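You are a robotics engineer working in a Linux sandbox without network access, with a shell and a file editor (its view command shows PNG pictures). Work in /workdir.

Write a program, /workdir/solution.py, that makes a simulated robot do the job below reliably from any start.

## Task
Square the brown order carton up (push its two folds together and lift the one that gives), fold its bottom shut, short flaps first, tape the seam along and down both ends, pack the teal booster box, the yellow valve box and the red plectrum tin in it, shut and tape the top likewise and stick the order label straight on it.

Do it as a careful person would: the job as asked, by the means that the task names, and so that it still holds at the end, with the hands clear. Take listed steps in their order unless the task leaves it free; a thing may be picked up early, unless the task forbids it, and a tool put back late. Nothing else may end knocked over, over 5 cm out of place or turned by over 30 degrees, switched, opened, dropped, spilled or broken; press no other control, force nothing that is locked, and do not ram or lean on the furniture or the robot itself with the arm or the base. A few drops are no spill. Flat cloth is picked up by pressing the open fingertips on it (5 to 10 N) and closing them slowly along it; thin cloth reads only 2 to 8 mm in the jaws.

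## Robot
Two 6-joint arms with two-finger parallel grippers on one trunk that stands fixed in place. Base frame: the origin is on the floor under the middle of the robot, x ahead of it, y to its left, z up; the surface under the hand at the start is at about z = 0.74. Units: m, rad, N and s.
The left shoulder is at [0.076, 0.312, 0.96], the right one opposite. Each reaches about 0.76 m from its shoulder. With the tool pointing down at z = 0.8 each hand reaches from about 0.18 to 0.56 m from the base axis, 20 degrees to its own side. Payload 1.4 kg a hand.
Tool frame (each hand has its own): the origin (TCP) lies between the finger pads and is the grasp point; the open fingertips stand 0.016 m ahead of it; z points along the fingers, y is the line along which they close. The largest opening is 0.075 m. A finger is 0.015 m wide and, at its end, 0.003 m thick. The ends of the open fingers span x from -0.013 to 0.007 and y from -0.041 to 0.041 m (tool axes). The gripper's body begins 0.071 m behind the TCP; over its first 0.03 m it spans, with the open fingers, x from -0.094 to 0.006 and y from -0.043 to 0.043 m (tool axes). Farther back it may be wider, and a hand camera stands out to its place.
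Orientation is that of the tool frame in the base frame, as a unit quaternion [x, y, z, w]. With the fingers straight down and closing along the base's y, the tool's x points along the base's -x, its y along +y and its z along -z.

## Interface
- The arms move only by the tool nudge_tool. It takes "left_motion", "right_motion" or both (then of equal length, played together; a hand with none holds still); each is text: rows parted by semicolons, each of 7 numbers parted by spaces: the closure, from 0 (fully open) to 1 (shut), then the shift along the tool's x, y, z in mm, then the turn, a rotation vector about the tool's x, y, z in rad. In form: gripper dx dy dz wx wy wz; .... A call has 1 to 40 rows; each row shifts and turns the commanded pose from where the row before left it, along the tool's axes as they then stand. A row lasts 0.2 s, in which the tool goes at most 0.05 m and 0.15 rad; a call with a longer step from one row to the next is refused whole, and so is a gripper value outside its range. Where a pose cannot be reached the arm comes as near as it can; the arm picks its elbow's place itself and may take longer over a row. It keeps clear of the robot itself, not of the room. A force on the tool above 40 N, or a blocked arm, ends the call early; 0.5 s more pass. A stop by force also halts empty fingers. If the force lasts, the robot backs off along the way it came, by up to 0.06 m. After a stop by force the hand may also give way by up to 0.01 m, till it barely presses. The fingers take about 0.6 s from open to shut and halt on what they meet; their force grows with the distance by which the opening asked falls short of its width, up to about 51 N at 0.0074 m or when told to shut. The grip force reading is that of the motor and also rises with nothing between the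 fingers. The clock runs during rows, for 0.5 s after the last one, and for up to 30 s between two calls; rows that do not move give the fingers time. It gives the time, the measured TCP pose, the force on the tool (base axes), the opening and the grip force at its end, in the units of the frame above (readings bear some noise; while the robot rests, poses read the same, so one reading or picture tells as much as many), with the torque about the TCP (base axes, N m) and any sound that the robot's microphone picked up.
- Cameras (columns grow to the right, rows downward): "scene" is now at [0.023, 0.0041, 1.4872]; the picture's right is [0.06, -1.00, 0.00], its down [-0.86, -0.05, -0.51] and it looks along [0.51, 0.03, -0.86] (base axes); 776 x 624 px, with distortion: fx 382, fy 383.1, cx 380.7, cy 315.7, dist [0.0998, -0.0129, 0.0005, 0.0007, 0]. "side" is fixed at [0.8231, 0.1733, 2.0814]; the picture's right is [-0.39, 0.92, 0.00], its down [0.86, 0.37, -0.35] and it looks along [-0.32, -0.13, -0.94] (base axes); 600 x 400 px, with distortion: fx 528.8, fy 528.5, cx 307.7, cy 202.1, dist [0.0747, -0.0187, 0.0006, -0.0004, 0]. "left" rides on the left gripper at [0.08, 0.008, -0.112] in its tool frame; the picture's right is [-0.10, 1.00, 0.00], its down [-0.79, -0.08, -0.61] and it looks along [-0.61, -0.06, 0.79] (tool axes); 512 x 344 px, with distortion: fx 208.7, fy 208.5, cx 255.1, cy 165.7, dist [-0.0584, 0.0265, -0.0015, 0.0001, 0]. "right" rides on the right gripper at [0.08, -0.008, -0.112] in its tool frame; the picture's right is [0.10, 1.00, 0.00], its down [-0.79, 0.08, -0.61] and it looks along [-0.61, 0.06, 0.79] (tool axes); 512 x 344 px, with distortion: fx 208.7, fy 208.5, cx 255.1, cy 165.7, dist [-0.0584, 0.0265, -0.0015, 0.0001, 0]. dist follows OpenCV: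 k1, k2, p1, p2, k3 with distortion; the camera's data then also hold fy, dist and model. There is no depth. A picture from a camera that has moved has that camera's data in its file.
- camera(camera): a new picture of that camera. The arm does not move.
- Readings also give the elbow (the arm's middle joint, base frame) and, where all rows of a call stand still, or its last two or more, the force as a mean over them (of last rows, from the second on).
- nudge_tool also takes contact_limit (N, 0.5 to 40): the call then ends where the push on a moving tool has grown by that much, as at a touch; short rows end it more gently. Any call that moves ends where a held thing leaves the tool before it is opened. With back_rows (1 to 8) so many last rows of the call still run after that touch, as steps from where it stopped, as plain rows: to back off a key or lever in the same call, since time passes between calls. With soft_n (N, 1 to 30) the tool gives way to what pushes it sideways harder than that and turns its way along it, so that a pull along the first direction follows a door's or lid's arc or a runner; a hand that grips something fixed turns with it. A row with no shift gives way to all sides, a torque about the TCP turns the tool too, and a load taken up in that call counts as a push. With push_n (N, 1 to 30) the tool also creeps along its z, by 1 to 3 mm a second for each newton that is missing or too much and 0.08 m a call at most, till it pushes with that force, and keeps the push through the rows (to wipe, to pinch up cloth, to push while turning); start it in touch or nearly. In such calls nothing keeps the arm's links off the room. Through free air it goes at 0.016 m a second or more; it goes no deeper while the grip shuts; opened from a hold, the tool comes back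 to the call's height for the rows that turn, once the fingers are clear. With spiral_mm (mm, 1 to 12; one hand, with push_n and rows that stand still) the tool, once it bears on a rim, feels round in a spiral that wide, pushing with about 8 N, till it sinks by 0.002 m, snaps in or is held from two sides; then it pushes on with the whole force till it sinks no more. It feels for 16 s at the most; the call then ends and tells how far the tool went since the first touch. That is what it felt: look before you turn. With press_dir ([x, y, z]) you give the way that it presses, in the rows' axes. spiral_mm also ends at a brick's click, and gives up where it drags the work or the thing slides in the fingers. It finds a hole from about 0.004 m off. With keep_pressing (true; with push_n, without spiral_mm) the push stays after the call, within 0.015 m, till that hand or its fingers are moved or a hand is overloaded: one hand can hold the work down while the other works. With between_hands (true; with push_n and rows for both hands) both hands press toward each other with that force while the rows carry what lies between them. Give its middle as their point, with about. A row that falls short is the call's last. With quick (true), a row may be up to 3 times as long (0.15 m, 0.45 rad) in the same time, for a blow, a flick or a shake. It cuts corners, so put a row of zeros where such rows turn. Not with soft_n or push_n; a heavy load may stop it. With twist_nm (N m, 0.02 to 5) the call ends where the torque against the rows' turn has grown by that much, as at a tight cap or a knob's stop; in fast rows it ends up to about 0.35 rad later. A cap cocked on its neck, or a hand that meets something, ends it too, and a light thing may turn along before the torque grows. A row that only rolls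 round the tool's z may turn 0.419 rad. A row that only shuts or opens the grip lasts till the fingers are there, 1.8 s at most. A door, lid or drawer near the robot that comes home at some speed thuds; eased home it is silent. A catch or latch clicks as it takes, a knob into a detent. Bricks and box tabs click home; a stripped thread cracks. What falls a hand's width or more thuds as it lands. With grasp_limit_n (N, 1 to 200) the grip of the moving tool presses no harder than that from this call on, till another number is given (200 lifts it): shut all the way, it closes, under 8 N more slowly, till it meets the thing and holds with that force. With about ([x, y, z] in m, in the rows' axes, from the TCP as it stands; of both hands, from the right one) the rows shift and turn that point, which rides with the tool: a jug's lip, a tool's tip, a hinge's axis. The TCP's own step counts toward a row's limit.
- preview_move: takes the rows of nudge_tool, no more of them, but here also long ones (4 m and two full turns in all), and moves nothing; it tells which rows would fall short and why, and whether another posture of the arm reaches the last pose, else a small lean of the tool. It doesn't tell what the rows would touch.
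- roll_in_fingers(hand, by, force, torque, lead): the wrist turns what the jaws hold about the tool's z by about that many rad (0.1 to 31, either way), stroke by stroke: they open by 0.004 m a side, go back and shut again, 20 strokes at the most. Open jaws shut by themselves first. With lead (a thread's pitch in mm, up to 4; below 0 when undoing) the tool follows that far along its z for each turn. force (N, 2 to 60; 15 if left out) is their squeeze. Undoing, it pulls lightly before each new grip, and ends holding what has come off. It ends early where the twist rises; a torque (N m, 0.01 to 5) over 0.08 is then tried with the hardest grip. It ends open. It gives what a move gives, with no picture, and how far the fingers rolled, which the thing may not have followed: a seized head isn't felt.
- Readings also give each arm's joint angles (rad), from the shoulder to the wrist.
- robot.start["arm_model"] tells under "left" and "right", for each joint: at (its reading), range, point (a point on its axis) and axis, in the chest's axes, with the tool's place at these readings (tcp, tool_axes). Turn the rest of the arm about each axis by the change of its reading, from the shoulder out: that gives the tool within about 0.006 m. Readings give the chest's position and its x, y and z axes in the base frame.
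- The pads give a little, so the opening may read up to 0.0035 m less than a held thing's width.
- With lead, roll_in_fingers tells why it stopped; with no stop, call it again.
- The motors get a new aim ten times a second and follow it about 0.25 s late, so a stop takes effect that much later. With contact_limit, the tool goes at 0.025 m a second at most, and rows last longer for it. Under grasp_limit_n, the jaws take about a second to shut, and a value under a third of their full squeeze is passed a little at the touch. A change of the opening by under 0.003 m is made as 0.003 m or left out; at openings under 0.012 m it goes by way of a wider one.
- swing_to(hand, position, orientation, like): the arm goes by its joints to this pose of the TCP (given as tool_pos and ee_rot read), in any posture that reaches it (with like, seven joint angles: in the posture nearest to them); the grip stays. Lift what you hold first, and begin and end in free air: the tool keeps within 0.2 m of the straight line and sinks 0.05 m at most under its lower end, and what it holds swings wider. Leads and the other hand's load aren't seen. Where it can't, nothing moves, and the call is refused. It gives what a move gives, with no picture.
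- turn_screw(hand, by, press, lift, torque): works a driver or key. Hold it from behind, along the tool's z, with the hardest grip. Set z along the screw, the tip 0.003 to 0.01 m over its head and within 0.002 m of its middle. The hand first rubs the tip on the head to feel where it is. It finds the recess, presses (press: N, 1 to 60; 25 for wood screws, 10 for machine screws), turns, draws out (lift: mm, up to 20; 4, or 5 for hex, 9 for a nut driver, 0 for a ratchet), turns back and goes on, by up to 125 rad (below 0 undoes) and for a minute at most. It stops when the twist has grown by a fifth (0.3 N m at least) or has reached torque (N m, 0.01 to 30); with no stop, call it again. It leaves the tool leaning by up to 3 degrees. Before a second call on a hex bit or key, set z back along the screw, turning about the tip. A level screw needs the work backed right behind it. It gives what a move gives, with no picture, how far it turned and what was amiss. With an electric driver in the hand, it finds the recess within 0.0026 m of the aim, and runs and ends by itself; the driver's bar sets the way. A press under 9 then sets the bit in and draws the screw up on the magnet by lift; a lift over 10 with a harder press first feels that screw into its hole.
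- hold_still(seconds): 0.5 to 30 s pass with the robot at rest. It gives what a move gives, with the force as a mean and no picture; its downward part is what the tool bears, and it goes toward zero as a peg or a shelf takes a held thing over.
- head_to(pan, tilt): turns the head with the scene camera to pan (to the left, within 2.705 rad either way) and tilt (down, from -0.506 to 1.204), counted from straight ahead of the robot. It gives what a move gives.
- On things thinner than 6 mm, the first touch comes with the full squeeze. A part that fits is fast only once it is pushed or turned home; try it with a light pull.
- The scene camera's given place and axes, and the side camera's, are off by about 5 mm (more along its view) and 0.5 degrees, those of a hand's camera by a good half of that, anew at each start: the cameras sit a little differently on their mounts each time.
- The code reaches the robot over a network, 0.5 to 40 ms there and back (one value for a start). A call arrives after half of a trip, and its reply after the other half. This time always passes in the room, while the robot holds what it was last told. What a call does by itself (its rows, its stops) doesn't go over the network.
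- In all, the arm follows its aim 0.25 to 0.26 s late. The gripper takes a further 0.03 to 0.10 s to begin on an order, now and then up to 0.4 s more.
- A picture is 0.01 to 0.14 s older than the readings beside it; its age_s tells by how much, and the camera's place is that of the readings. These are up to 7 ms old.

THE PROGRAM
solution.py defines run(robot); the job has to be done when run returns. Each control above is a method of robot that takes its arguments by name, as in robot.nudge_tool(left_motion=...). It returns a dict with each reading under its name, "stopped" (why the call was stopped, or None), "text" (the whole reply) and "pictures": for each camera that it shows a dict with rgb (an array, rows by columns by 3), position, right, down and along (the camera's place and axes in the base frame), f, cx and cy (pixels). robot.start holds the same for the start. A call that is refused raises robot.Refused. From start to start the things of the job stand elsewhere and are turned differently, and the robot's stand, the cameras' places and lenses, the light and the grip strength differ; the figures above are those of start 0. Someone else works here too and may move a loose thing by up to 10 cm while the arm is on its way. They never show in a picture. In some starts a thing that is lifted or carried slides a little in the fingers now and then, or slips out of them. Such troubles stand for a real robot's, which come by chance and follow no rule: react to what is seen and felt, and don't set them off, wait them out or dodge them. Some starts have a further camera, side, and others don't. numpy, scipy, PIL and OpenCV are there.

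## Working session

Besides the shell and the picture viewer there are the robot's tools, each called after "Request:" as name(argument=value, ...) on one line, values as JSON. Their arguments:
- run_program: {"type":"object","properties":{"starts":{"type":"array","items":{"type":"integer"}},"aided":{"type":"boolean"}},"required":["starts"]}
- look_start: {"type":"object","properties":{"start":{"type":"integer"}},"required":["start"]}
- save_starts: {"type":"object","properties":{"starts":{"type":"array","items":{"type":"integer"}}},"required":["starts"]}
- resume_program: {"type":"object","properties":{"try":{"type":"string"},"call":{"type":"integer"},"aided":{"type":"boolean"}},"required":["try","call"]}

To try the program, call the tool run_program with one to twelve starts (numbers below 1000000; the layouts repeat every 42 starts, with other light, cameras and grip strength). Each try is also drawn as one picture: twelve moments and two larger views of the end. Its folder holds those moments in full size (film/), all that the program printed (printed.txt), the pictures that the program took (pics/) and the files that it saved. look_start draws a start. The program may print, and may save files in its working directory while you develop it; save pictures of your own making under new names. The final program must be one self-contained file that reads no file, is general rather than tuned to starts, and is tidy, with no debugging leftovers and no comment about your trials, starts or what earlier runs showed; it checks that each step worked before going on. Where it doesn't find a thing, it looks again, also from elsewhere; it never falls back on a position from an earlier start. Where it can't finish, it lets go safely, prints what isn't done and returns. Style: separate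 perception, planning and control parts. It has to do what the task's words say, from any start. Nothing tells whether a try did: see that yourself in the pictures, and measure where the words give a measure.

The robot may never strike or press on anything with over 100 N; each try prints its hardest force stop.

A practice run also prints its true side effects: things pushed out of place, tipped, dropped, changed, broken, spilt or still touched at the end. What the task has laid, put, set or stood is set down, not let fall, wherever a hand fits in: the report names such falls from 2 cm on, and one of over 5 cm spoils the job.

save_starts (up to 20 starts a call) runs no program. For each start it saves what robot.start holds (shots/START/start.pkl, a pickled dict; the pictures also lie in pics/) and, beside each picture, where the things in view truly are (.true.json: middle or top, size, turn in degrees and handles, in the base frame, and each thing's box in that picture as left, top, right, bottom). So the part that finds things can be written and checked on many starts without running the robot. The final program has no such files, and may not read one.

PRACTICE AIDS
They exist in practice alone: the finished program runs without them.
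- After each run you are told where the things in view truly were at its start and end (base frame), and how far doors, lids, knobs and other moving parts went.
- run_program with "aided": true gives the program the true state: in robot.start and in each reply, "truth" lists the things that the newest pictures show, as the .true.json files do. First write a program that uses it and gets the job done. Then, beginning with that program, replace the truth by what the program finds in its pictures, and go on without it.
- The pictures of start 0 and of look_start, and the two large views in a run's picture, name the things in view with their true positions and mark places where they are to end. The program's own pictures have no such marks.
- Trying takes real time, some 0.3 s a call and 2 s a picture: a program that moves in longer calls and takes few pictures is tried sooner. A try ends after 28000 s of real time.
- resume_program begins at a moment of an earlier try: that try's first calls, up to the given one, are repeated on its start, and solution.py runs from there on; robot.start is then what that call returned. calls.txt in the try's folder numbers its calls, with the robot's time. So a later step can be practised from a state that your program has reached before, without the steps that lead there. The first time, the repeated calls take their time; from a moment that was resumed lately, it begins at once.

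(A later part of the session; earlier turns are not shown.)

```bash
cd /workdir; cat dev/vision.py
```

```text
# ======================================================================================
# Perception: fitting shapes to pictures
# ======================================================================================
class Shape:
    """Edges (pairs of points) and the parallelograms (a corner and two sides) that may hide them."""

    def __init__(self, lines=(), faces=()):
        self.lines, self.faces = np.reshape(lines, (-1, 2, 3)), np.reshape(faces, (-1, 3, 3))

    def __add__(self, other):
        return Shape(np.vstack([self.lines, other.lines]), np.vstack([self.faces, other.faces]))

    def placed(self, T):
        faces = self.faces @ T[:3, :3].T
        faces[:, 0] += T[:3, 3]
        return Shape(at(T, self.lines), faces)

    def hides(self, points, eye):
        corner, u, v = self.faces.transpose(1, 0, 2)
        normal, rays = np.cross(u, v), eye - points
        with np.errstate(divide='ignore', invalid='ignore'):
            part = ((corner * normal).sum(1) - points @ normal.T) / (rays @ normal.T)
            hits = points[:, None] + part[..., None] * rays[:, None] - corner
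            a, b = ((hits * np.cross(p, q)).sum(2) / (normal * normal).sum(1) for p, q in ((v, normal), (normal, u)))
            return ((part * np.linalg.norm(rays, axis=1)[:, None] > 0.006) & (abs(a - 0.5) < 0.5) & (abs(b - 0.5) < 0.5)).any(1)

    def surface(self, spacing):
        def parts(side):
            n = max(1, round(np.linalg.norm(side) / spacing))
            return (np.arange(n) + 0.5) / n

        return np.array([corner + a * u + b * v for corner, u, v in self.faces for a in parts(u) for b in parts(v)])


def loop(points):
    return np.stack([points, np.roll(points, -1, axis=0)], 1)


def panel(corner, u, v):
    return Shape(loop(np.array([corner, corner + u, corner + u + v, corner + v])), [corner, u, v])


def block(size):
    low, sides = -np.asarray(size) / 2, np.diag(size)
    rolled = [np.roll(sides, k, axis=0) for k in range(3)]
    return Shape([[low + i * v + j * w, low + i * v + j * w + u] for u, v, w in rolled for i in (0, 1) for j in (0, 1)],
                 [[low + i * u, v, w] for u, v, w in rolled for i in (0, 1)])


def ring(middle, radius, count=24):
    return middle + radius * np.array([heading(deg) for deg in np.arange(count) * 360 / count])


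def drum(middle, radius, height):
    low, high = (ring(middle + way * height / 2 * Z, radius) for way in (-1, 1))
    return Shape(np.vstack([loop(low), loop(high)]), [[a, b - a, height * Z] for a, b in loop(low)]
                 + [[rim[k], rim[k + 2] - rim[k], rim[k - 10] - rim[k]] for rim in (low, high) for k in range(0, 12, 2)])


class Picture:
    """A camera's picture and the geometry that it was taken with. It is blind behind each set of points in cover."""

    def __init__(self, shot, mount=np.eye(4), cover=()):
        self.rgb = np.asarray(shot['rgb'], np.float32)
        self.camera = pose(shot['position'], np.column_stack([shot['right'], shot['down'], shot['along']])) @ mount
        self.focal = np.array([shot['f'], shot.get('fy', shot['f'])])
        self.centre = np.array([shot['cx'], shot['cy']])
        self.dist = np.array(shot.get('dist', np.zeros(5)), float)
        self.sharp, self.soft = self._channels(0.6) * np.float32([1, 2.5, 1.5]), self._channels(1.2)
        self.free = np.ones(self.rgb.shape[:2], np.float32)
        for points in cover:
            cv2.fillConvexPoly(self.free, cv2.convexHull(np.int32(self.project(points))), 0)
        self.free = cv2.erode(self.free, np.ones((7, 7)), borderValue=0)

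    def _channels(self, blur):
        """Lightness, red over green, and green over blue, all as logarithms: shadows change only the first."""
        red, green, blue = np.log(cv2.GaussianBlur(self.rgb, (0, 0), blur) + 8).transpose(2, 0, 1)
        return np.dstack([(red + green + blue) / 3, red - green, green - blue])

    def near_edge(self):
        step = 2 * np.linalg.norm(np.dstack(np.gradient(self.sharp, axis=(0, 1))), axis=2)
        return cv2.GaussianBlur(cv2.dilate(np.float32(above(step, 0.11, 0.05)), np.ones((5, 5))), (0, 0), 2)

    def project(self, points):
        local = at(inv(self.camera), points)
        depth = np.maximum(local[..., 2], 1e-3)
        x, y = np.clip(local[..., 0] / depth, -2, 2), np.clip(local[..., 1] / depth, -2, 2)
        k1, k2, p1, p2, k3 = self.dist
        r2 = x * x + y * y
        gain = 1 + r2 * (k1 + r2 * (k2 + r2 * k3))
        bent = np.stack([x * gain + 2 * p1 * x * y + p2 * (r2 + 2 * x * x), y * gain + p1 * (r2 + 2 * y * y) + 2 * p2 * x * y], -1)
        return bent * self.focal + self.centre

    @staticmethod
    def read(image, pixels):
        rows = np.float32(pixels).reshape(-1, pixels.shape[-2], 2)
        values = cv2.remap(image, rows, None, cv2.INTER_LINEAR, borderMode=cv2.BORDER_REPLICATE)
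        return values.reshape(pixels.shape[:-1] + image.shape[2:])

    def sample(self, image, points):
        return self.read(image, self.project(points))

    def spots(self, shape):
        """Places every few pixels along the visible edges: the number of each one's edge, and how far along that it is."""
        ends = self.project(shape.lines)
        counts = np.clip(np.round(np.linalg.norm(ends[:, 1] - ends[:, 0], axis=1) / 4), 1, 150).astype(int)
        index, part = np.repeat(np.arange(len(counts)), counts), np.concatenate([(np.arange(n) + 0.5) / n for n in counts])
        points = along_lines(shape, index, part)
        seen = (self.sample(self.free, points) > 0.5) & ~shape.hides(points, self.camera[:3, 3])
        return index[seen], part[seen]

    def edges_across(self, shape, index, part, offsets, likeness=None):
        """For each such place its pixel and normal, and how clear an edge the picture has at each offset from it.
        With a likeness, only edges count at which that changes too."""
        pixels = self.project(along_lines(shape, index, part))
        along = self.project(along_lines(shape, index, part + 0.01)) - pixels
        along /= np.linalg.norm(along, axis=1, keepdims=True) + 1e-9
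        normal = along[:, ::-1] * (1, -1)

        def across(image, shift):
            strip = pixels[:, None] + (offsets[:, None] + shift) * normal[:, None]
            return sum(self.read(image, strip + k * along[:, None]) for k in (-2.5, -1.25, 0, 1.25, 2.5)) / 5

        before, after = across(self.sharp, -1), across(self.sharp, 1)
        step = np.linalg.norm(after - before, axis=2)
        plain = step * (np.exp(before[..., 0]) + np.exp(after[..., 0]))
        peak = (plain > np.roll(plain, 1, axis=1)) & (plain >= np.roll(plain, -1, axis=1))
        peak[:, [0, -1]] = False
        border = 1 if likeness is None else abs(across(likeness, 2) - across(likeness, -2)) / 2
        return pixels, normal, peak * border * step ** 2 / (step ** 2 + 0.07 ** 2)

    def judge(self, shape):
        """How well the picture bears out the visible edges: summed over their length, and as a mean from 0 to 1.
        Edges that fall together count once."""
        index, part = self.spots(shape)
        if not len(index):
            return 0.0, 0.0
        offsets = np.arange(-2.5, 2.6, FINE)
        pixels, _, clear = self.edges_across(shape, index, part, offsets)
        support, weight = (clear * np.exp(-offsets ** 2 / 3)).max(1), 1 / np.exp(-cdist(pixels, pixels, 'sqeuclidean') / 8).sum(1)
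        return weight @ (support - 0.4), np.average(support, weights=weight)

    def fit(self, shape_of, start, spread, windows=(3, 2, 1.2, 0.8), likeness=None):
        """The numbers, about so far from the given ones, for which the shape's edges lie on the picture's."""
        start, spread = np.array(start, float), np.array(spread, float)
        change = np.zeros(len(start))
        for window in windows:
            shape, offsets = shape_of(*start + change * spread), np.arange(-3.5 * window, 3.5 * window, FINE)
            index, part = self.spots(shape)
            check(len(index) > 8, 'the thing is out of view')
            pixels, normal, clear = self.edges_across(shape, index, part, offsets, likeness)
            moved = [along_lines(shape_of(*start + (change + d) * spread), index, part) for d in 0.01 * np.eye(len(start))]
            slope = ((self.project(np.array(moved)) - pixels) * normal).sum(2).T / 0.01
            more = np.zeros(len(start))
            for _ in range(12):
                pull = clear * np.exp(-0.5 * ((offsets - (slope @ more)[:, None]) / window) ** 2)
                weight = 1 / (pull.sum(1) + 0.15) / (2 * window) ** 2
                more = np.linalg.solve((slope.T * weight * pull.sum(1)) @ slope + np.eye(len(start)),
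                                       slope.T @ (weight * (pull @ offsets)) - change)
            change += more
        return start + change * spread

    def share(self, likeness, points):
        """The mean likeness at those of the points that are in view."""
        free = self.sample(self.free, points)
        check(free.mean() > 0.2, 'the thing is out of view')
        return np.average(self.sample(likeness, points), weights=free)

    def search(self, patches, level, xs, ys, yaws):
        """The pose in which the points of each patch lie best on their likeness."""
        patches = [(likeness * self.free, points) for likeness, points in patches]
        grids = [np.arange(*grid) for grid in (xs, ys, yaws)]
        for shrink in (3, 9, None):
            places = level_grid(*grids[:2], level).reshape(-1, 3)
            scores = np.array([sum(self.sample(likeness, places[:, None] + points @ turn(Z, deg).T).mean(1)
                                   for likeness, points in patches) for deg in grids[2]])
            row, column = np.unravel_index(scores.argmax(), scores.shape)
            found = (*places[column, :2], grids[2][row])
            if not shrink:
                return flat_pose(*found, level)
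            grids = [value + np.arange(-4, 5) * grid[2] / shrink for value, grid in zip(found, (xs, ys, yaws))]

    def adjust(self, shape, T, spread, likeness=None, windows=(4, 2.5, 1.5, 1, 0.7)):
        """The pose near this one at which the shape's edges lie on the picture's. The spread is in m and degrees."""
        return T @ small_pose(*self.fit(lambda *error: shape.placed(T @ small_pose(*error)), np.zeros(6), spread, windows, likeness))

    def colour(self, *names):
        """From -1 to 1, how much each pixel looks like one of these. Print is smoothed over."""
        light, red, yellow = self.soft.transpose(2, 0, 1)
        light = light - np.percentile(light, 70)
        limits = {'red': [(red, 0.48, 0.12), (red - 1.5 * yellow, 0.05, 0.12)], 'teal': [(-red, 0.2, 0.12)],
                  'yellow': [(yellow - 2 * red, 0.3, 0.15), (yellow, 0.75, 0.15)],
                  'orange': [(red, 0.36, 0.06), (yellow, 0.58, 0.08), (2.5 * red - yellow, 0.0, 0.1)],
                  'white': [(light, -0.3, 0.15), (-yellow, -0.27, 0.06)], 'dark': [(-light, 0.45, 0.15), (-yellow, -0.22, 0.06)]}
        likeness = np.float32(np.max([np.min([above(*limit) for limit in limits[name]], axis=0) for name in names], axis=0))
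        return cv2.morphologyEx(likeness, cv2.MORPH_CLOSE, cv2.getStructuringElement(cv2.MORPH_ELLIPSE, (7, 7)))


FINE = 0.25                                                  # pixels between samples across an edge


def small_pose(x, y, z, *spin):
    return pose([x, y, z], Rotation.from_rotvec(np.radians(spin)).as_matrix())


def along_lines(shape, index, part):
    lines = shape.lines[index]
    return lines[:, 0] + part[:, None] * (lines[:, 1] - lines[:, 0])


def level_grid(xs, ys, level):
    return np.stack(np.meshgrid(xs, ys, [level], indexing='ij'), -1)[:, :, 0]


def above(values, limit, softness):
    """From -1 well below the limit to 1 well above it."""
    return np.clip((values - limit) / softness, -1, 1)


# ======================================================================================
# Perception: the shapes and colours of the things
# ======================================================================================
PLATE = panel(np.array([-0.079, -0.432, 0.86]), 0.241 * X, 0.864 * Y)


def hand_cover(tool, width):
    """The fingers and the body of a gripper."""
    finger = np.vstack([corners((-0.013, -0.001, 0.012), (0.007, 0.003, 0.017)), corners((-0.03, -0.001, -0.03), (0.007, 0.012, -0.03)),
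                        corners((-0.08, -0.001, -0.07), (0.007, 0.024, -0.055))]) + width / 2 * Y
    return [at(tool, part) for part in (finger, finger * (1, -1, 1), corners((-0.094, -0.05, -0.14), (0.008, 0.05, -0.066)))]


def find_mount(picture):
    """How the head camera really sits, from the outline of the plate that the robot's arms stand on."""
    def plate(*error):
        return PLATE.placed(picture.camera @ inv(small_pose(*error)) @ inv(picture.camera))

    middle = level_grid(np.arange(0.02, 0.13, 0.01), np.arange(-0.15, 0.15, 0.01), 0.86).reshape(-1, 3)
    grey = np.median(picture.sample(picture.soft, middle), axis=0)[1:]
    slope = np.linalg.norm(np.dstack(np.gradient(picture.soft, axis=(0, 1))), axis=2)
    _, regions = cv2.connectedComponents(np.uint8((slope < 0.04) & (np.linalg.norm(picture.soft[..., 1:] - grey, axis=2) < 0.17)))
    own = np.median(picture.sample(np.float32(regions), middle))
    likeness = 2 * cv2.morphologyEx(cv2.dilate(np.float32(regions == own), np.ones((3, 3))), cv2.MORPH_CLOSE, np.ones((5, 5))) - 1
    return small_pose(*picture.fit(plate, np.zeros(6), (0.005, 0.005, 0.01, 0.5, 0.5, 0.5), (8, 5, 3, 2, 1.2, 0.8, 0.6), likeness))


def arm_cover(hand, tool, width):
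    joints, cube = chain(hand, nearest_posture(hand, tool))[1], corners(-0.045 * np.ones(3), 0.045 * np.ones(3))
    links = [np.vstack([a + cube, b + cube]) for a, b in zip(joints, [*joints[1:5], at(tool, (-0.044, 0, -0.12))])]
    return links + hand_cover(tool, width) + [at(tool, corners((0, -0.02, -0.135), (0.1, 0.02, -0.09)))]


def tube_shape(angle, upper=(0, 0, 0, 0), lower=True):
    """The carton standing round its middle. The upper flaps' angles: left and right end, left and right flank."""
    across = WIDTH / 2 * heading(angle)
    inner = np.array([-LENGTH / 2 * X + across, -LENGTH / 2 * X - across, LENGTH / 2 * X - across, LENGTH / 2 * X + across])
    shape = Shape()
    for (start, end), folded, long in zip(loop(inner), np.take(upper, (0, 3, 1, 2)), (0, 1, 0, 1)):
        along = unit(end - start)
        out, half = np.cross(along, Z), (HEIGHT + 0.001) / 2 - BOARD * (1 - long)
        start, side = start + BOARD * out, end - start
        wall = panel(start - half * Z, side, 2 * half * Z)
        up = cos(folded) * Z - sin(folded) * out
        hinge = start + half * Z + BOARD / 2 * (np.cross(along, up) - out) + SLOT * along
        flap = panel(hinge, side - 2 * SLOT * along, (FLAP + 0.0015 * long) * up)
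        foot = panel(start - half * Z + SLOT * along, side - 2 * SLOT * along, -(FLAP + 0.0015 * long) * Z)
        shape += Shape(flap.lines[int(folded < 25):], flap.faces) + Shape(wall.lines[[3] if lower else [0, 3]], wall.faces)
        shape += Shape(foot.lines[1:], foot.faces) if lower else Shape()
    return shape


SLOT = 0.002


def lying_tube(angle):
    return tube_shape(angle).placed(pose(BOARD * Z + WIDTH / 2 * (cos(angle) * X + sin(angle) * Z), turn(X, 90)))


def standing_carton(level, flaps, angle=90):
    return tube_shape(angle, flaps, level == BOTTOM_UP).placed(pose((level - (HEIGHT + 0.001) / 2) * Z))


def card_likeness(picture):
    """Card is a little redder than the table's wood, in light and shade alike. Tape and deep shadow tell nothing."""
    light, red, yellow = picture.soft.transpose(2, 0, 1)
    table = picture.sample(picture.soft, level_grid(np.arange(0.38, 0.8, 0.01), np.arange(-0.5, 0.3, 0.01), TABLE)).reshape(-1, 3)
    table = table[table[:, 2] > 0.7 * np.median(table[:, 2])]
    tint = red - 0.5 * yellow - np.percentile(table[:, 1] - 0.5 * table[:, 2], 30)
    likeness = np.minimum(above(tint, 0.03, 0.02), above(yellow, 0.55 * np.median(table[:, 2]), 0.04))
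    likeness[(red > np.median(table[:, 1]) + 0.25) | (light < np.median(table[:, 0]) - 1.5)] = 0
    return likeness


Sighting = collections.namedtuple('Sighting', 'pose shape angles evidence support')


def fit_carton(picture, shape_of, T, angle, doubt):
    """The shape depends on the angle between the walls."""
    x, y, yaw, angle = picture.fit(lambda x, y, yaw, angle: shape_of(angle).placed(flat_pose(x, y, yaw)),
                                   (*T[:2, 3], yaw_of(T), angle), (0.01, 0.01, 4, doubt))
    T, shape = flat_pose(x, y, yaw), shape_of(angle)
    return Sighting(T, shape, angle, *picture.judge(shape.placed(T)))


def best_sighting(sightings):
    return max(sightings, key=lambda sighting: sighting.evidence)


def search_carton(picture, likeness, shape, yaws):
    """By its colour, and by the edges that are in view when it stands in the middle of the table."""
    outline = along_lines(shape, *picture.spots(shape.placed(flat_pose(0.43, 0, np.mean(yaws[:2])))))
    return picture.search([(likeness, shape.surface(0.035)), (picture.near_edge, outline[::3])], TABLE,
                          (0.26, 0.66, 0.015), (-0.27, 0.28, 0.015), yaws)


def find_tube(picture, yaws):
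    """The carton flat or lying as a tube, with the angle that it is opened to."""
    likeness = card_likeness(picture)
    return best_sighting(fit_carton(picture, lying_tube, search_carton(picture, likeness, lying_tube(angle), yaws), angle, doubt)
                         for angle, doubt in [(2, 0.5), *[(deg, 5) for deg in (15, 30, 45, 60)], *[(deg, 2.5) for deg in (72, 80, 87, 94, 101)]])


OPEN, SHUT = (0, 0, 0, 0), (93, 93, 90, 90)
STAGES = (OPEN, (93, 93, 0, 0), (93, 93, 0, 54), (93, 93, 54, 54), SHUT)


def find_carton(picture, level, yaws, stages=STAGES):
    """The standing carton, with the angles of its upper flaps."""
    likeness, found = card_likeness(picture), []

    def fit(flaps, T):
        return fit_carton(picture, functools.partial(standing_carton, level, flaps), T, 90, 2)._replace(angles=flaps)

    for flaps in stages:
        found.append(fit(np.array(flaps), search_carton(picture, likeness, standing_carton(level, flaps), yaws)))
    best = best_sighting(found)
    for _ in range(2 * (len(stages) > 1)):
        flaps = best.angles
        for k in (3, 2, 1, 0):
            options = [np.where(np.arange(4) == k, angle, flaps) for angle in range(-9, 110 if k < 2 else 91, 3)]
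            flaps = max(options, key=lambda option: picture.judge(standing_carton(level, option).placed(best.pose))[0]
                        - 3 * (abs(option[k] - flaps[k]) > 12))
        best = fit(flaps, best.pose)
    return best


def along_the_seam(level):
    return [(along, level + BOARD / 2) for along in np.arange(-0.1, 0.101, 0.01)]


def taped_part(picture, C, places, contrast):
    """Of these places (along the carton, height) on its middle line. Tape is yellower than the card beside it."""
    yellow = picture.sample(picture.soft[..., 2], at(C, [[(x, aside, z) for aside in (-0.055, -0.007, 0.007, 0.055)] for x, z in places]))
    note(np.percentile(yellow[:, 1:3].min(1) - yellow[:, [0, 3]].min(1), [10, 50]).round(2))
    return np.mean(yellow[:, 1:3].min(1) > yellow[:, [0, 3]].min(1) + contrast)


TAPE_ROLL = drum(ROLL, ROLL_RADIUS, 0.048) + Shape(loop(ring(ROLL + 0.025 * Z, 0.0375)))
GUN = block((0.122, 0.021, 0.032)).placed(pose(0.003 * X)) + TAPE_ROLL + drum(ROLLER, ROLLER_RADIUS, 0.048)
GUN_TOPS = (('red', level_grid(np.arange(-0.05, 0.06, 0.01), (-0.006, 0.006), 0.016).reshape(-1, 3)),
            ('red', np.vstack([ring(ROLL + 0.025 * Z, radius, 12) for radius in (0.012, 0.03)])), ('orange', ring(ROLL + 0.024 * Z, 0.046)))
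LABEL_SHAPE = panel(-LABEL / 2, LABEL * X, LABEL * Y)
LABEL_TOPS = (('white', LABEL_SHAPE.surface(0.01)),
              ('dark', np.array([[x, y, -0.002] for x in np.arange(-0.02, 0.07, 0.01) for y in (-0.045, 0.045)]
                                + [[0.066, y, -0.002] for y in np.arange(-0.04, 0.041, 0.01)])))
FROM_THE_HEAD = (0.005, 0.005, 0.0005, 0.1, 0.1, 4)         # doubt about the pose of a thing that lies level
FROM_THE_HAND = (0.006, 0.006, 0.006, 2.5, 2.5, 4)
ANYWHERE = ((0.2, 0.85, 0.012), (-0.6, 0.48, 0.012))


def around(T, distance=0.03, angle=15):
    """Search ranges round a pose."""
    return *[(v - distance, v + distance + 0.001, distance / 6) for v in T[:2, 3]], (yaw_of(T) - angle, yaw_of(T) + angle + 1, angle / 3)


def find_coloured(picture, shape, tops, outline, level, ranges, doubt):
    """The pose of a thing, first by the colours of its top, then by its outline."""
    patches = [(picture.colour(name), points) for name, points in tops]
    T = picture.adjust(shape, picture.search(patches, level, *ranges), doubt, picture.colour(*outline))
    match = np.mean([picture.share(likeness, at(T, points)) for likeness, points in patches])
    note(match)
    check(match > 0.4, 'the thing is not there')
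    return flat_pose(*T[:2, 3], yaw_of(T), T[2, 3])


def find_gun(picture, ranges, doubt):
    return find_coloured(picture, GUN, GUN_TOPS, ('red', 'orange'), GUN_LEVEL, ranges, doubt)


def find_label(picture, ranges, doubt):
    return find_coloured(picture, LABEL_SHAPE, LABEL_TOPS, ('white',), LABEL_LEVEL, ranges, doubt)


def find_item(picture, name, ranges, doubt):
    colour, shape = name.split()[0], block(ITEMS[name])
    return find_coloured(picture, shape, [(colour, shape.surface(0.014))], (colour, 'white'), TRAY_LEVEL + ITEMS[name][2] / 2, ranges, doubt)


def find_table_edge(picture):
    """How far ahead the table begins: the farthest strong step from dark to light that runs all along."""
    xs = np.arange(0.14, 0.42, 0.002)
    light = np.log(picture.sample(picture.rgb, level_grid(xs, np.arange(-0.45, 0.25, 0.004), TABLE))[..., 0] + 10)
    steps = np.median(light[6:] - light[:-6], axis=1)
    strong = np.flatnonzero(steps > 0.5 * steps.max())
    return xs[3 + strong[-1]] - 0.004


def find_clutter(picture, edge):
    """Points round whatever stands on the table and is less brown than it."""
    xs, ys = np.arange(edge + 0.015, 0.75, 0.004), np.arange(-0.33, 0.40, 0.004)
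    colours = cv2.blur(picture.sample(picture.rgb, level_grid(xs, ys, TABLE)), (3, 3))
    blueness = (colours[..., 2] + 3) / (colours[..., 0] + 3)
    other = (blueness > 1.45 * np.percentile(blueness, 30)).astype(np.uint8)
    other = cv2.morphologyEx(other, cv2.MORPH_OPEN, np.ones((3, 3), np.uint8))
    rows, columns = np.nonzero(other - cv2.erode(other, np.ones((3, 3), np.uint8)))
    return np.column_stack([xs[rows], ys[columns]])
```

```bash
cd /workdir; cat dev/hooks.py dev/vt.py dev/mk3.py dev/ed.py
```

```text
import pickle, time, traceback
np.set_printoptions(precision=3, suppress=True, linewidth=200)
import builtins
_F=open('detail.txt','w')
def print(*a):
    builtins.print(*a,file=_F,flush=True)
    if any(k in ' '.join(map(str,a[:3])) for k in('RETRY','FAILED','END','Traceback')): builtins.print(TAG[0][:2],*a)
LOG=[]; TAG=['']; JOB=[None]
def _logged(f):
    def g(s,*a,**k):
        if f.__name__=='_play':
            for h,p in a[0].items():
                m=min(p,key=lambda g:solve(h,g.T)[1]); q,v=solve(h,m.T)
                if v<0: print('  ! reach',h,round(v,3),q,'t',s.state['t'])
        try: return f(s,*a,**k)
        finally:
            extra=s.state['stopped'] or s.state['text'].split('t: ')[0]
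            if extra: print('  !',s.state['t'],extra[:200])
            LOG.append(dict(t=s.state['t'],step=TAG[0],goal={h:(g.T,g.wrench) for h,g in s.goal.items()},aim=dict(s.aim),state={k:v for k,v in s.state.items() if k not in('pictures','truth')}))
    return g
Arms._play=_logged(Arms._play); Arms.wait=_logged(Arms.wait)
_sw=Arms._swing_by_robot
def _sw2(s,h,T): print('  ! swing_to',h,s.state['t'],apart(s.pose(h),T)); _sw(s,h,T)
Arms._swing_by_robot=_sw2
def truth(rep):
    T={t['name'].replace('brown order carton','C'):t for t in rep.get('truth',[])}
    KNOWN.update({k:v['now'] for k,v in T.items() if 'now' in v})
    return T
KNOWN={}; NOTES=[]; SEEN=[{}]; WHAT=['']
def note(*a): NOTES.extend(round(float(v),3) if np.ndim(v)==0 else v for v in a)
def _shot(s,cam):
    r=s.robot.camera(camera=cam); SEEN[0]=truth(r)
    LOG.append(dict(t=s.arms.state['t'],tag=TAG[0],what=WHAT[0][0],args=WHAT[0][1],cam=cam,mount=s.mount,truth=SEEN[0],known=dict(KNOWN),shot=dict(r['pictures'][cam],rgb=cv2.imencode('.png',np.asarray(r['pictures'][cam]['rgb'],np.uint8))[1]),state={k:v for k,v in s.arms.state.items() if k not in('pictures','text','truth')}))
    return r['pictures'][cam]
Eyes._shot=_shot
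def mm(v): return (np.array(v)*1000).round().astype(int)
def _report(name,a,r):
    T=SEEN[0]; c=T.get('C'); g=T.get('red tape gun'); out=[]
    if name=='tube':
        out=[mm(r[0][:2,3]),round(yaw_of(r[0])),'a',round(r[1])]
        if c: out+=['err',mm(r[0][:2,3]-c['centre'][:2]),round(yaw_of(r[0])-c['yaw'],1),KNOWN.get('C left wall')]
    elif name=='carton':
        out=[mm(r[0][:2,3]),round(yaw_of(r[0])),*[int(v) for d in r[1].values() for v in d.values()]]
        if c: p=at(inv(r[0]),c['centre']); out+=['err',mm([p[0],abs(p[1])-.0768]),round(wrap(yaw_of(r[0])-c['yaw'],180),1),c['tilt'],flapstr(T)]
    elif name in('gun','gun_at_hand'):
        out=[mm(r[:3,3]),round(yaw_of(r))]
        if g: out+=['err',mm(r[:3,3]-g['handles'][0][:3]),round(wrap(yaw_of(r)-g['yaw']))]
    elif name in('held_gun','rolling_gun'):
        out=[mm(at(r,ROLLER)-at(a[0],ROLLER))]
        if g: out+=['err',mm(at(r,ROLLER)-at(true_gun(g,r),ROLLER))]
    elif name in('item','item_at_hand','label','label_at_hand'):
        t=T.get(a[0] if name[0]=='i' else 'order label'); out=[mm(r[:3,3]),round(yaw_of(r))]
        if t: out+=['err',mm(r[:3,3]-t['centre']),round(wrap(yaw_of(r)-t['yaw']-90*(name[0]=='l'),180))]
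    elif name=='label_on': out=[mm(r[:2,3]),round(yaw_of(r),1)]
    elif name=='room': out=[r.edge]
    elif name=='carton_has_moved' and not r and not(NOTES[0]>.012): return
    else: out=[r]
    if name in('tube','carton'): out+=['sup',round(JOB[0].eyes.last.support,2)]
    line=' '.join(map(str,out+NOTES))
    if line[:14]!=SEEN[-1].get(name): print('   >',name,JOB[0].arms.state['t'],line)
    SEEN[-1][name]=line[:14]
SEEN.append({})
def _watched(name):
    f=getattr(Eyes,name)
    def g(s,*a):
        WHAT[0]=(name,a); NOTES.clear()
        try: r=f(s,*a)
        except Failed as e: print('   >',name,'FAILED',e,NOTES); raise
        try: _report(name,a,r)
        except Exception as e: print('   report error',name,repr(e))
        return r
    setattr(Eyes,name,g)
for _n in [n for n in vars(Eyes) if n[0]!='_' and n not in('look','TILT')]: _watched(_n)
def say(*a): print('  ',*[round(float(v),4) if isinstance(v,float) else v for v in a])
def flapstr(T): return ' '.join('%s%s=%.0f'%(k.split()[1][0],k.split()[2][0],v['now']) for k,v in sorted(T.items()) if k.startswith('C ') and 'now' in v and abs(v['now'])>2.5 and k not in('C back wall','C right wall'))
def peek(tag,cam='scene'):
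    A=JOB[0].arms; T={}
    if any(p in TAG[0] for p in PEEK): T=truth(A.robot.camera(camera=cam))
    c=T.get('C',{})
    print('  ',tag,A.state['t'],*([c.get('centre'),c.get('yaw'),c.get('tilt'),flapstr(T)] if T else []),'miss',*[(A.miss(h)*1000).round().astype(int) for h in HANDS],'F',*[A.force(h).round().astype(int) for h in HANDS]); return T
def true_gun(g,G):
    h=np.array(g['handles'][0][:3]); d=np.array(g['centre'])-h
    z=G[:3,2]-unit(d)*(G[:3,2]@unit(d)); R=axes(z,x=d)@turn(Z,-np.degrees(np.arctan2(.017,.094)))
    return pose(h,R)
class Previewing:
    def __init__(s,r): s.r=r
    def __getattr__(s,k): return getattr(s.r,k)
    def preview_move(s,**k):
        r=s.r.preview_move(**k); t=r['text']
        if 'short' in t: print('  PV',JOB[0].arms.state['t'],re.sub(r'row (\d+)(, \d+)*',r'row \1',t)[:130].replace('\n',' | '))
        return r
def gpeek(tag,lane):
    A=JOB[0].arms; F=np.array([lane.travel,lane.across,Z]); G=A.pose('right')@inv(lane.grip); T={}
    if any(p in TAG[0] for p in PEEK): T=truth(A.robot.camera(camera='scene'))
    g=T.get('red tape gun'); c=T.get('C',{}); lam=lambda G:round(np.degrees(np.arctan2(-G[:3,0]@lane.travel,-G[2,0]))); more=[]
    if g:
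        Gt=true_gun(g,G); more=['true',(F@(at(Gt,ROLLER)-lane.top)*1000).round().astype(int),lam(Gt)]
    if c: more+=[(F@(np.array(c['centre'])-lane.top)*1000).round().astype(int)[:2],c['yaw']]
    print('  ',tag,A.state['t'],(F@(at(G,ROLLER)-lane.top-lane.ahead*lane.travel-lane.higher*Z)*1000).round().astype(int),lam(G),'F',(F@A.force('right',at(inv(lane.grip),ROLLER))).round(1),'L',(F@A.force('left')).round().astype(int),*more,*re.findall('heard: (.*)',A.state['text']))
def fpeek(tag,plan):
    A=JOB[0].arms; T={}; I=inv(shifted(plan.C,plan.level*Z))
    if any(p in TAG[0] for p in PEEK):
        T=truth(A.robot.camera(camera='scene'))
    c=T.get('C',{})
    print('  ',tag,A.state['t'],*([(at(I,c['centre'])*1000).round(),c.get('yaw'),c.get('tilt'),flapstr(T)] if T else []),*[x for h in HANDS for x in (h[0].upper(),(at(I,A.tip(h))*1000).round().astype(int),(I[:3,:3]@A.miss(h)*1000).round().astype(int),(I[:3,:3]@A.force(h)).round().astype(int))])
def ipeek(cam='left'):
    J=JOB[0]; T=truth(J.arms.robot.camera(camera=cam))
    for k,t in T.items():
        if k.endswith(('box','tin','order label')):
            p=at(inv(J.carton),t['centre'])
            if abs(p[1])<.12: print('     ',k,(p*1000).round(),round(wrap(t['yaw']-yaw_of(J.carton),180)),t['tilt'],t['foot_top_z'])
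def freeze(o):
    if isinstance(o,Goal): return ('#Goal',o.T,o.wrench)
    if isinstance(o,dict): return {k:freeze(v) for k,v in o.items()}
    if isinstance(o,Room): return ('#Room',o.edge,o.clutter.astype(np.float16))
    return o
def thaw(o):
    if isinstance(o,dict): return {k:thaw(v) for k,v in o.items()}
    if isinstance(o,tuple) and len(o) and isinstance(o[0],str) and o[0]=='#Goal': return Goal(o[1],o[2][:3],ZERO,o[2][3:])
    if isinstance(o,tuple) and len(o) and isinstance(o[0],str) and o[0]=='#Room': return Room(o[1],o[2].astype(float))
    return o
SKIP=('robot','state','arms','eyes','last')
def snapshot(job): return pickle.dumps([freeze({k:v for k,v in o.__dict__.items() if k not in SKIP}) for o in (job,job.arms,job.eyes)])
def run(robot):
    job=Job(Previewing(robot)); JOB[0]=job; first=0
    if RESUME:
        _,first,snap=min(RESUME,key=lambda r:abs(r[0]-robot.start['t']))
        for o,d in zip((job,job.arms,job.eyes),pickle.loads(snap)): o.__dict__.update(thaw(d))
    if REPLAN: job.spot=plan_work_spot(job.crowded_room()); print('spot',job.spot[:2,3],yaw_of(job.spot))
    t0=time.time()
    try:
        for i,(name,step) in list(enumerate(job.steps()))[first:LAST+1]:
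            if 'experiment' in globals() and i==LAST: TAG[0]='exp'; experiment(job); return
            TAG[0]='%d:%s'%(i,name); print(TAG[0],job.arms.state['t'],'real %.0f'%(time.time()-t0))
            LOG.append(dict(t=job.arms.state['t'],index=i,snap=snapshot(job)))
            job.attempt(step)
        LOG.append(dict(t=job.arms.state['t'],index=i+1,snap=snapshot(job)))
        print('END',job.arms.state['t'],'real %.0f'%(time.time()-t0))
    except Failed as e: print('FAILED',TAG[0],e)
    except Exception: print(traceback.format_exc()[-900:])
    finally: pickle.dump(LOG,open('log.pkl','wb'))
import sys,json,glob,pickle,time
exec(''.join(open('/workdir/dev/'+f+'.py').read() for f in ('core','things','vision')))
np.set_printoptions(precision=3,suppress=True,linewidth=200)
def alltruth(s):
    T={}
    for f in glob.glob('/workdir/shots/%d/pics/*.true.json'%s): T.update({t['name'].replace('brown order carton','C'):t for t in list(json.load(open(f)).values())[-1]})
    return T
def shot(s,cam='scene'): return pickle.load(open('/workdir/shots/%d/start.pkl'%s,'rb'))['pictures'][cam]
def looks(pattern):
    for f in sorted(glob.glob('/workdir/runs/%s/log.pkl'%pattern)):
        for l in pickle.load(open(f,'rb')):
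            if 'shot' in l:
                if np.ndim(l['shot']['rgb'])<3: l['shot']['rgb']=cv2.imdecode(l['shot']['rgb'],1)
                l['run']=f.split('/')[-2]; yield l
def sheet(ims,cols,out='/workdir/tmp/a.png'):
    H=max(i.shape[0] for i in ims);W=max(i.shape[1] for i in ims); o=np.zeros((-(-len(ims)//cols)*H,cols*W,3),np.uint8)
    for k,i in enumerate(ims): o[k//cols*H:k//cols*H+i.shape[0],k%cols*W:k%cols*W+i.shape[1]]=i if i.ndim==3 else i[...,None]
    cv2.imwrite(out,o[...,::-1])
def draw(P,shapes,box=None,scale=2.0,text='',size=(200,200)):
    px=[P.project(along_lines(s,*P.spots(s))) for s in shapes]
    if box is None:
        c=(px[0].min(0)+px[0].max(0))/2; c=np.clip(c,np.array(size)/2,np.array(P.rgb.shape[1::-1])-np.array(size)/2); box=(int(c[0]-size[0]/2),int(c[1]-size[1]/2),int(c[0]-size[0]/2)+size[0],int(c[1]-size[1]/2)+size[1])
    im=cv2.resize(P.rgb[box[1]:box[3],box[0]:box[2]].astype(np.uint8),None,fx=scale,fy=scale,interpolation=cv2.INTER_CUBIC)
    for p,col in zip(px,((0,255,0),(255,0,255),(0,200,255))):
        for u,v in (p-box[:2]+.5)*scale-.5: cv2.circle(im,(int(round(u)),int(round(v))),1,col,-1) if scale>2.5 else im.__setitem__((slice(max(0,int(round(v))),max(0,int(round(v))+2)),slice(max(0,int(round(u))),max(0,int(round(u))+2))),col)
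    cv2.putText(im,text,(4,14),0,.45,(255,255,0),1); return im
from PIL import Image
def runpic(p):
    f=glob.glob('/workdir/runs/'+p)[0]; d=json.load(open(f.replace('.png','.json'))); d['rgb']=np.array(Image.open(f).convert('RGB')); return d
def toolof(sh,hand):
    C=Picture(sh).camera; s=1 if hand=='left' else -1
    M=pose([.08,.008*s,-.112],np.column_stack([[-.10*s,1,0],[-.79,-.08*s,-.61],[-.61,-.06*s,.79]])); M[:3,:3]=Rotation.from_matrix(M[:3,:3]).as_matrix()
    return C@inv(M)
NOTES=[]
def note(*a): NOTES.append(a)
"""mk3.py [true] [last=N] [peek=a,b] [from=RUN[_startS]:INDEX] : dev build of solution.py"""
import sys,pickle,glob
o=dict(a.split('=') if '=' in a else (a,1) for a in sys.argv[1:]); extra='RESUME=None\n'
R=[]
for item in o.get('from','').split(',') if 'from' in o else []:
    run,i=item.split(':'); d=glob.glob('/workdir/runs/%s'%run) or glob.glob('/workdir/runs/%s*'%run); assert len(d)==1,d; d=d[0]
    l=[l for l in pickle.load(open(d+'/log.pkl','rb')) if l.get('index')==int(i)][0]
    calls=[c.split() for c in open(d+'/calls.txt') if c[0].isdigit()]
    c=min([c for c in calls if c[3]!='camera'],key=lambda c:abs(float(c[1])-l['t']))
    R.append((l['t'],int(i),l['snap'])); print('resume',d.split('/')[-1],'call',c[0],c[1],l['t'])
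extra='RESUME=%r\n'%R
extra+='REPLAN=%s\n'%('replan' in o)
extra+='PREVIEW=%s\n'%('pv' in o)
extra+='LAST=%s; PEEK=%r\n'%(o.get('last',99),[p for p in o.get('peek','').split(',') if p])
parts=['core','things','vision']+(['eyes_true'] if 'true' in o else ['eyes'])+['plan','moves','steps','hooks']
if 'exp' in o: parts.append(o['exp'])
open('/workdir/solution.py','w').write(''.join(open('/workdir/dev/%s.py'%f).read() for f in parts)+extra)
def sub(f,a,b,n=1):
    f='/workdir/dev/'+f+'.py'; s=open(f).read(); assert s.count(a)>=1,(f,a); open(f,'w').write(s.replace(a,b) if n==0 else s.replace(a,b,n))
def between(f,a,b,new):
    f='/workdir/dev/'+f+'.py'; s=open(f).read(); i=s.index(a); j=s.index(b,i) if b else len(s); open(f,'w').write(s[:i]+new+s[j:])
def add(f,new): open('/workdir/dev/'+f+'.py','a').write(new)
```

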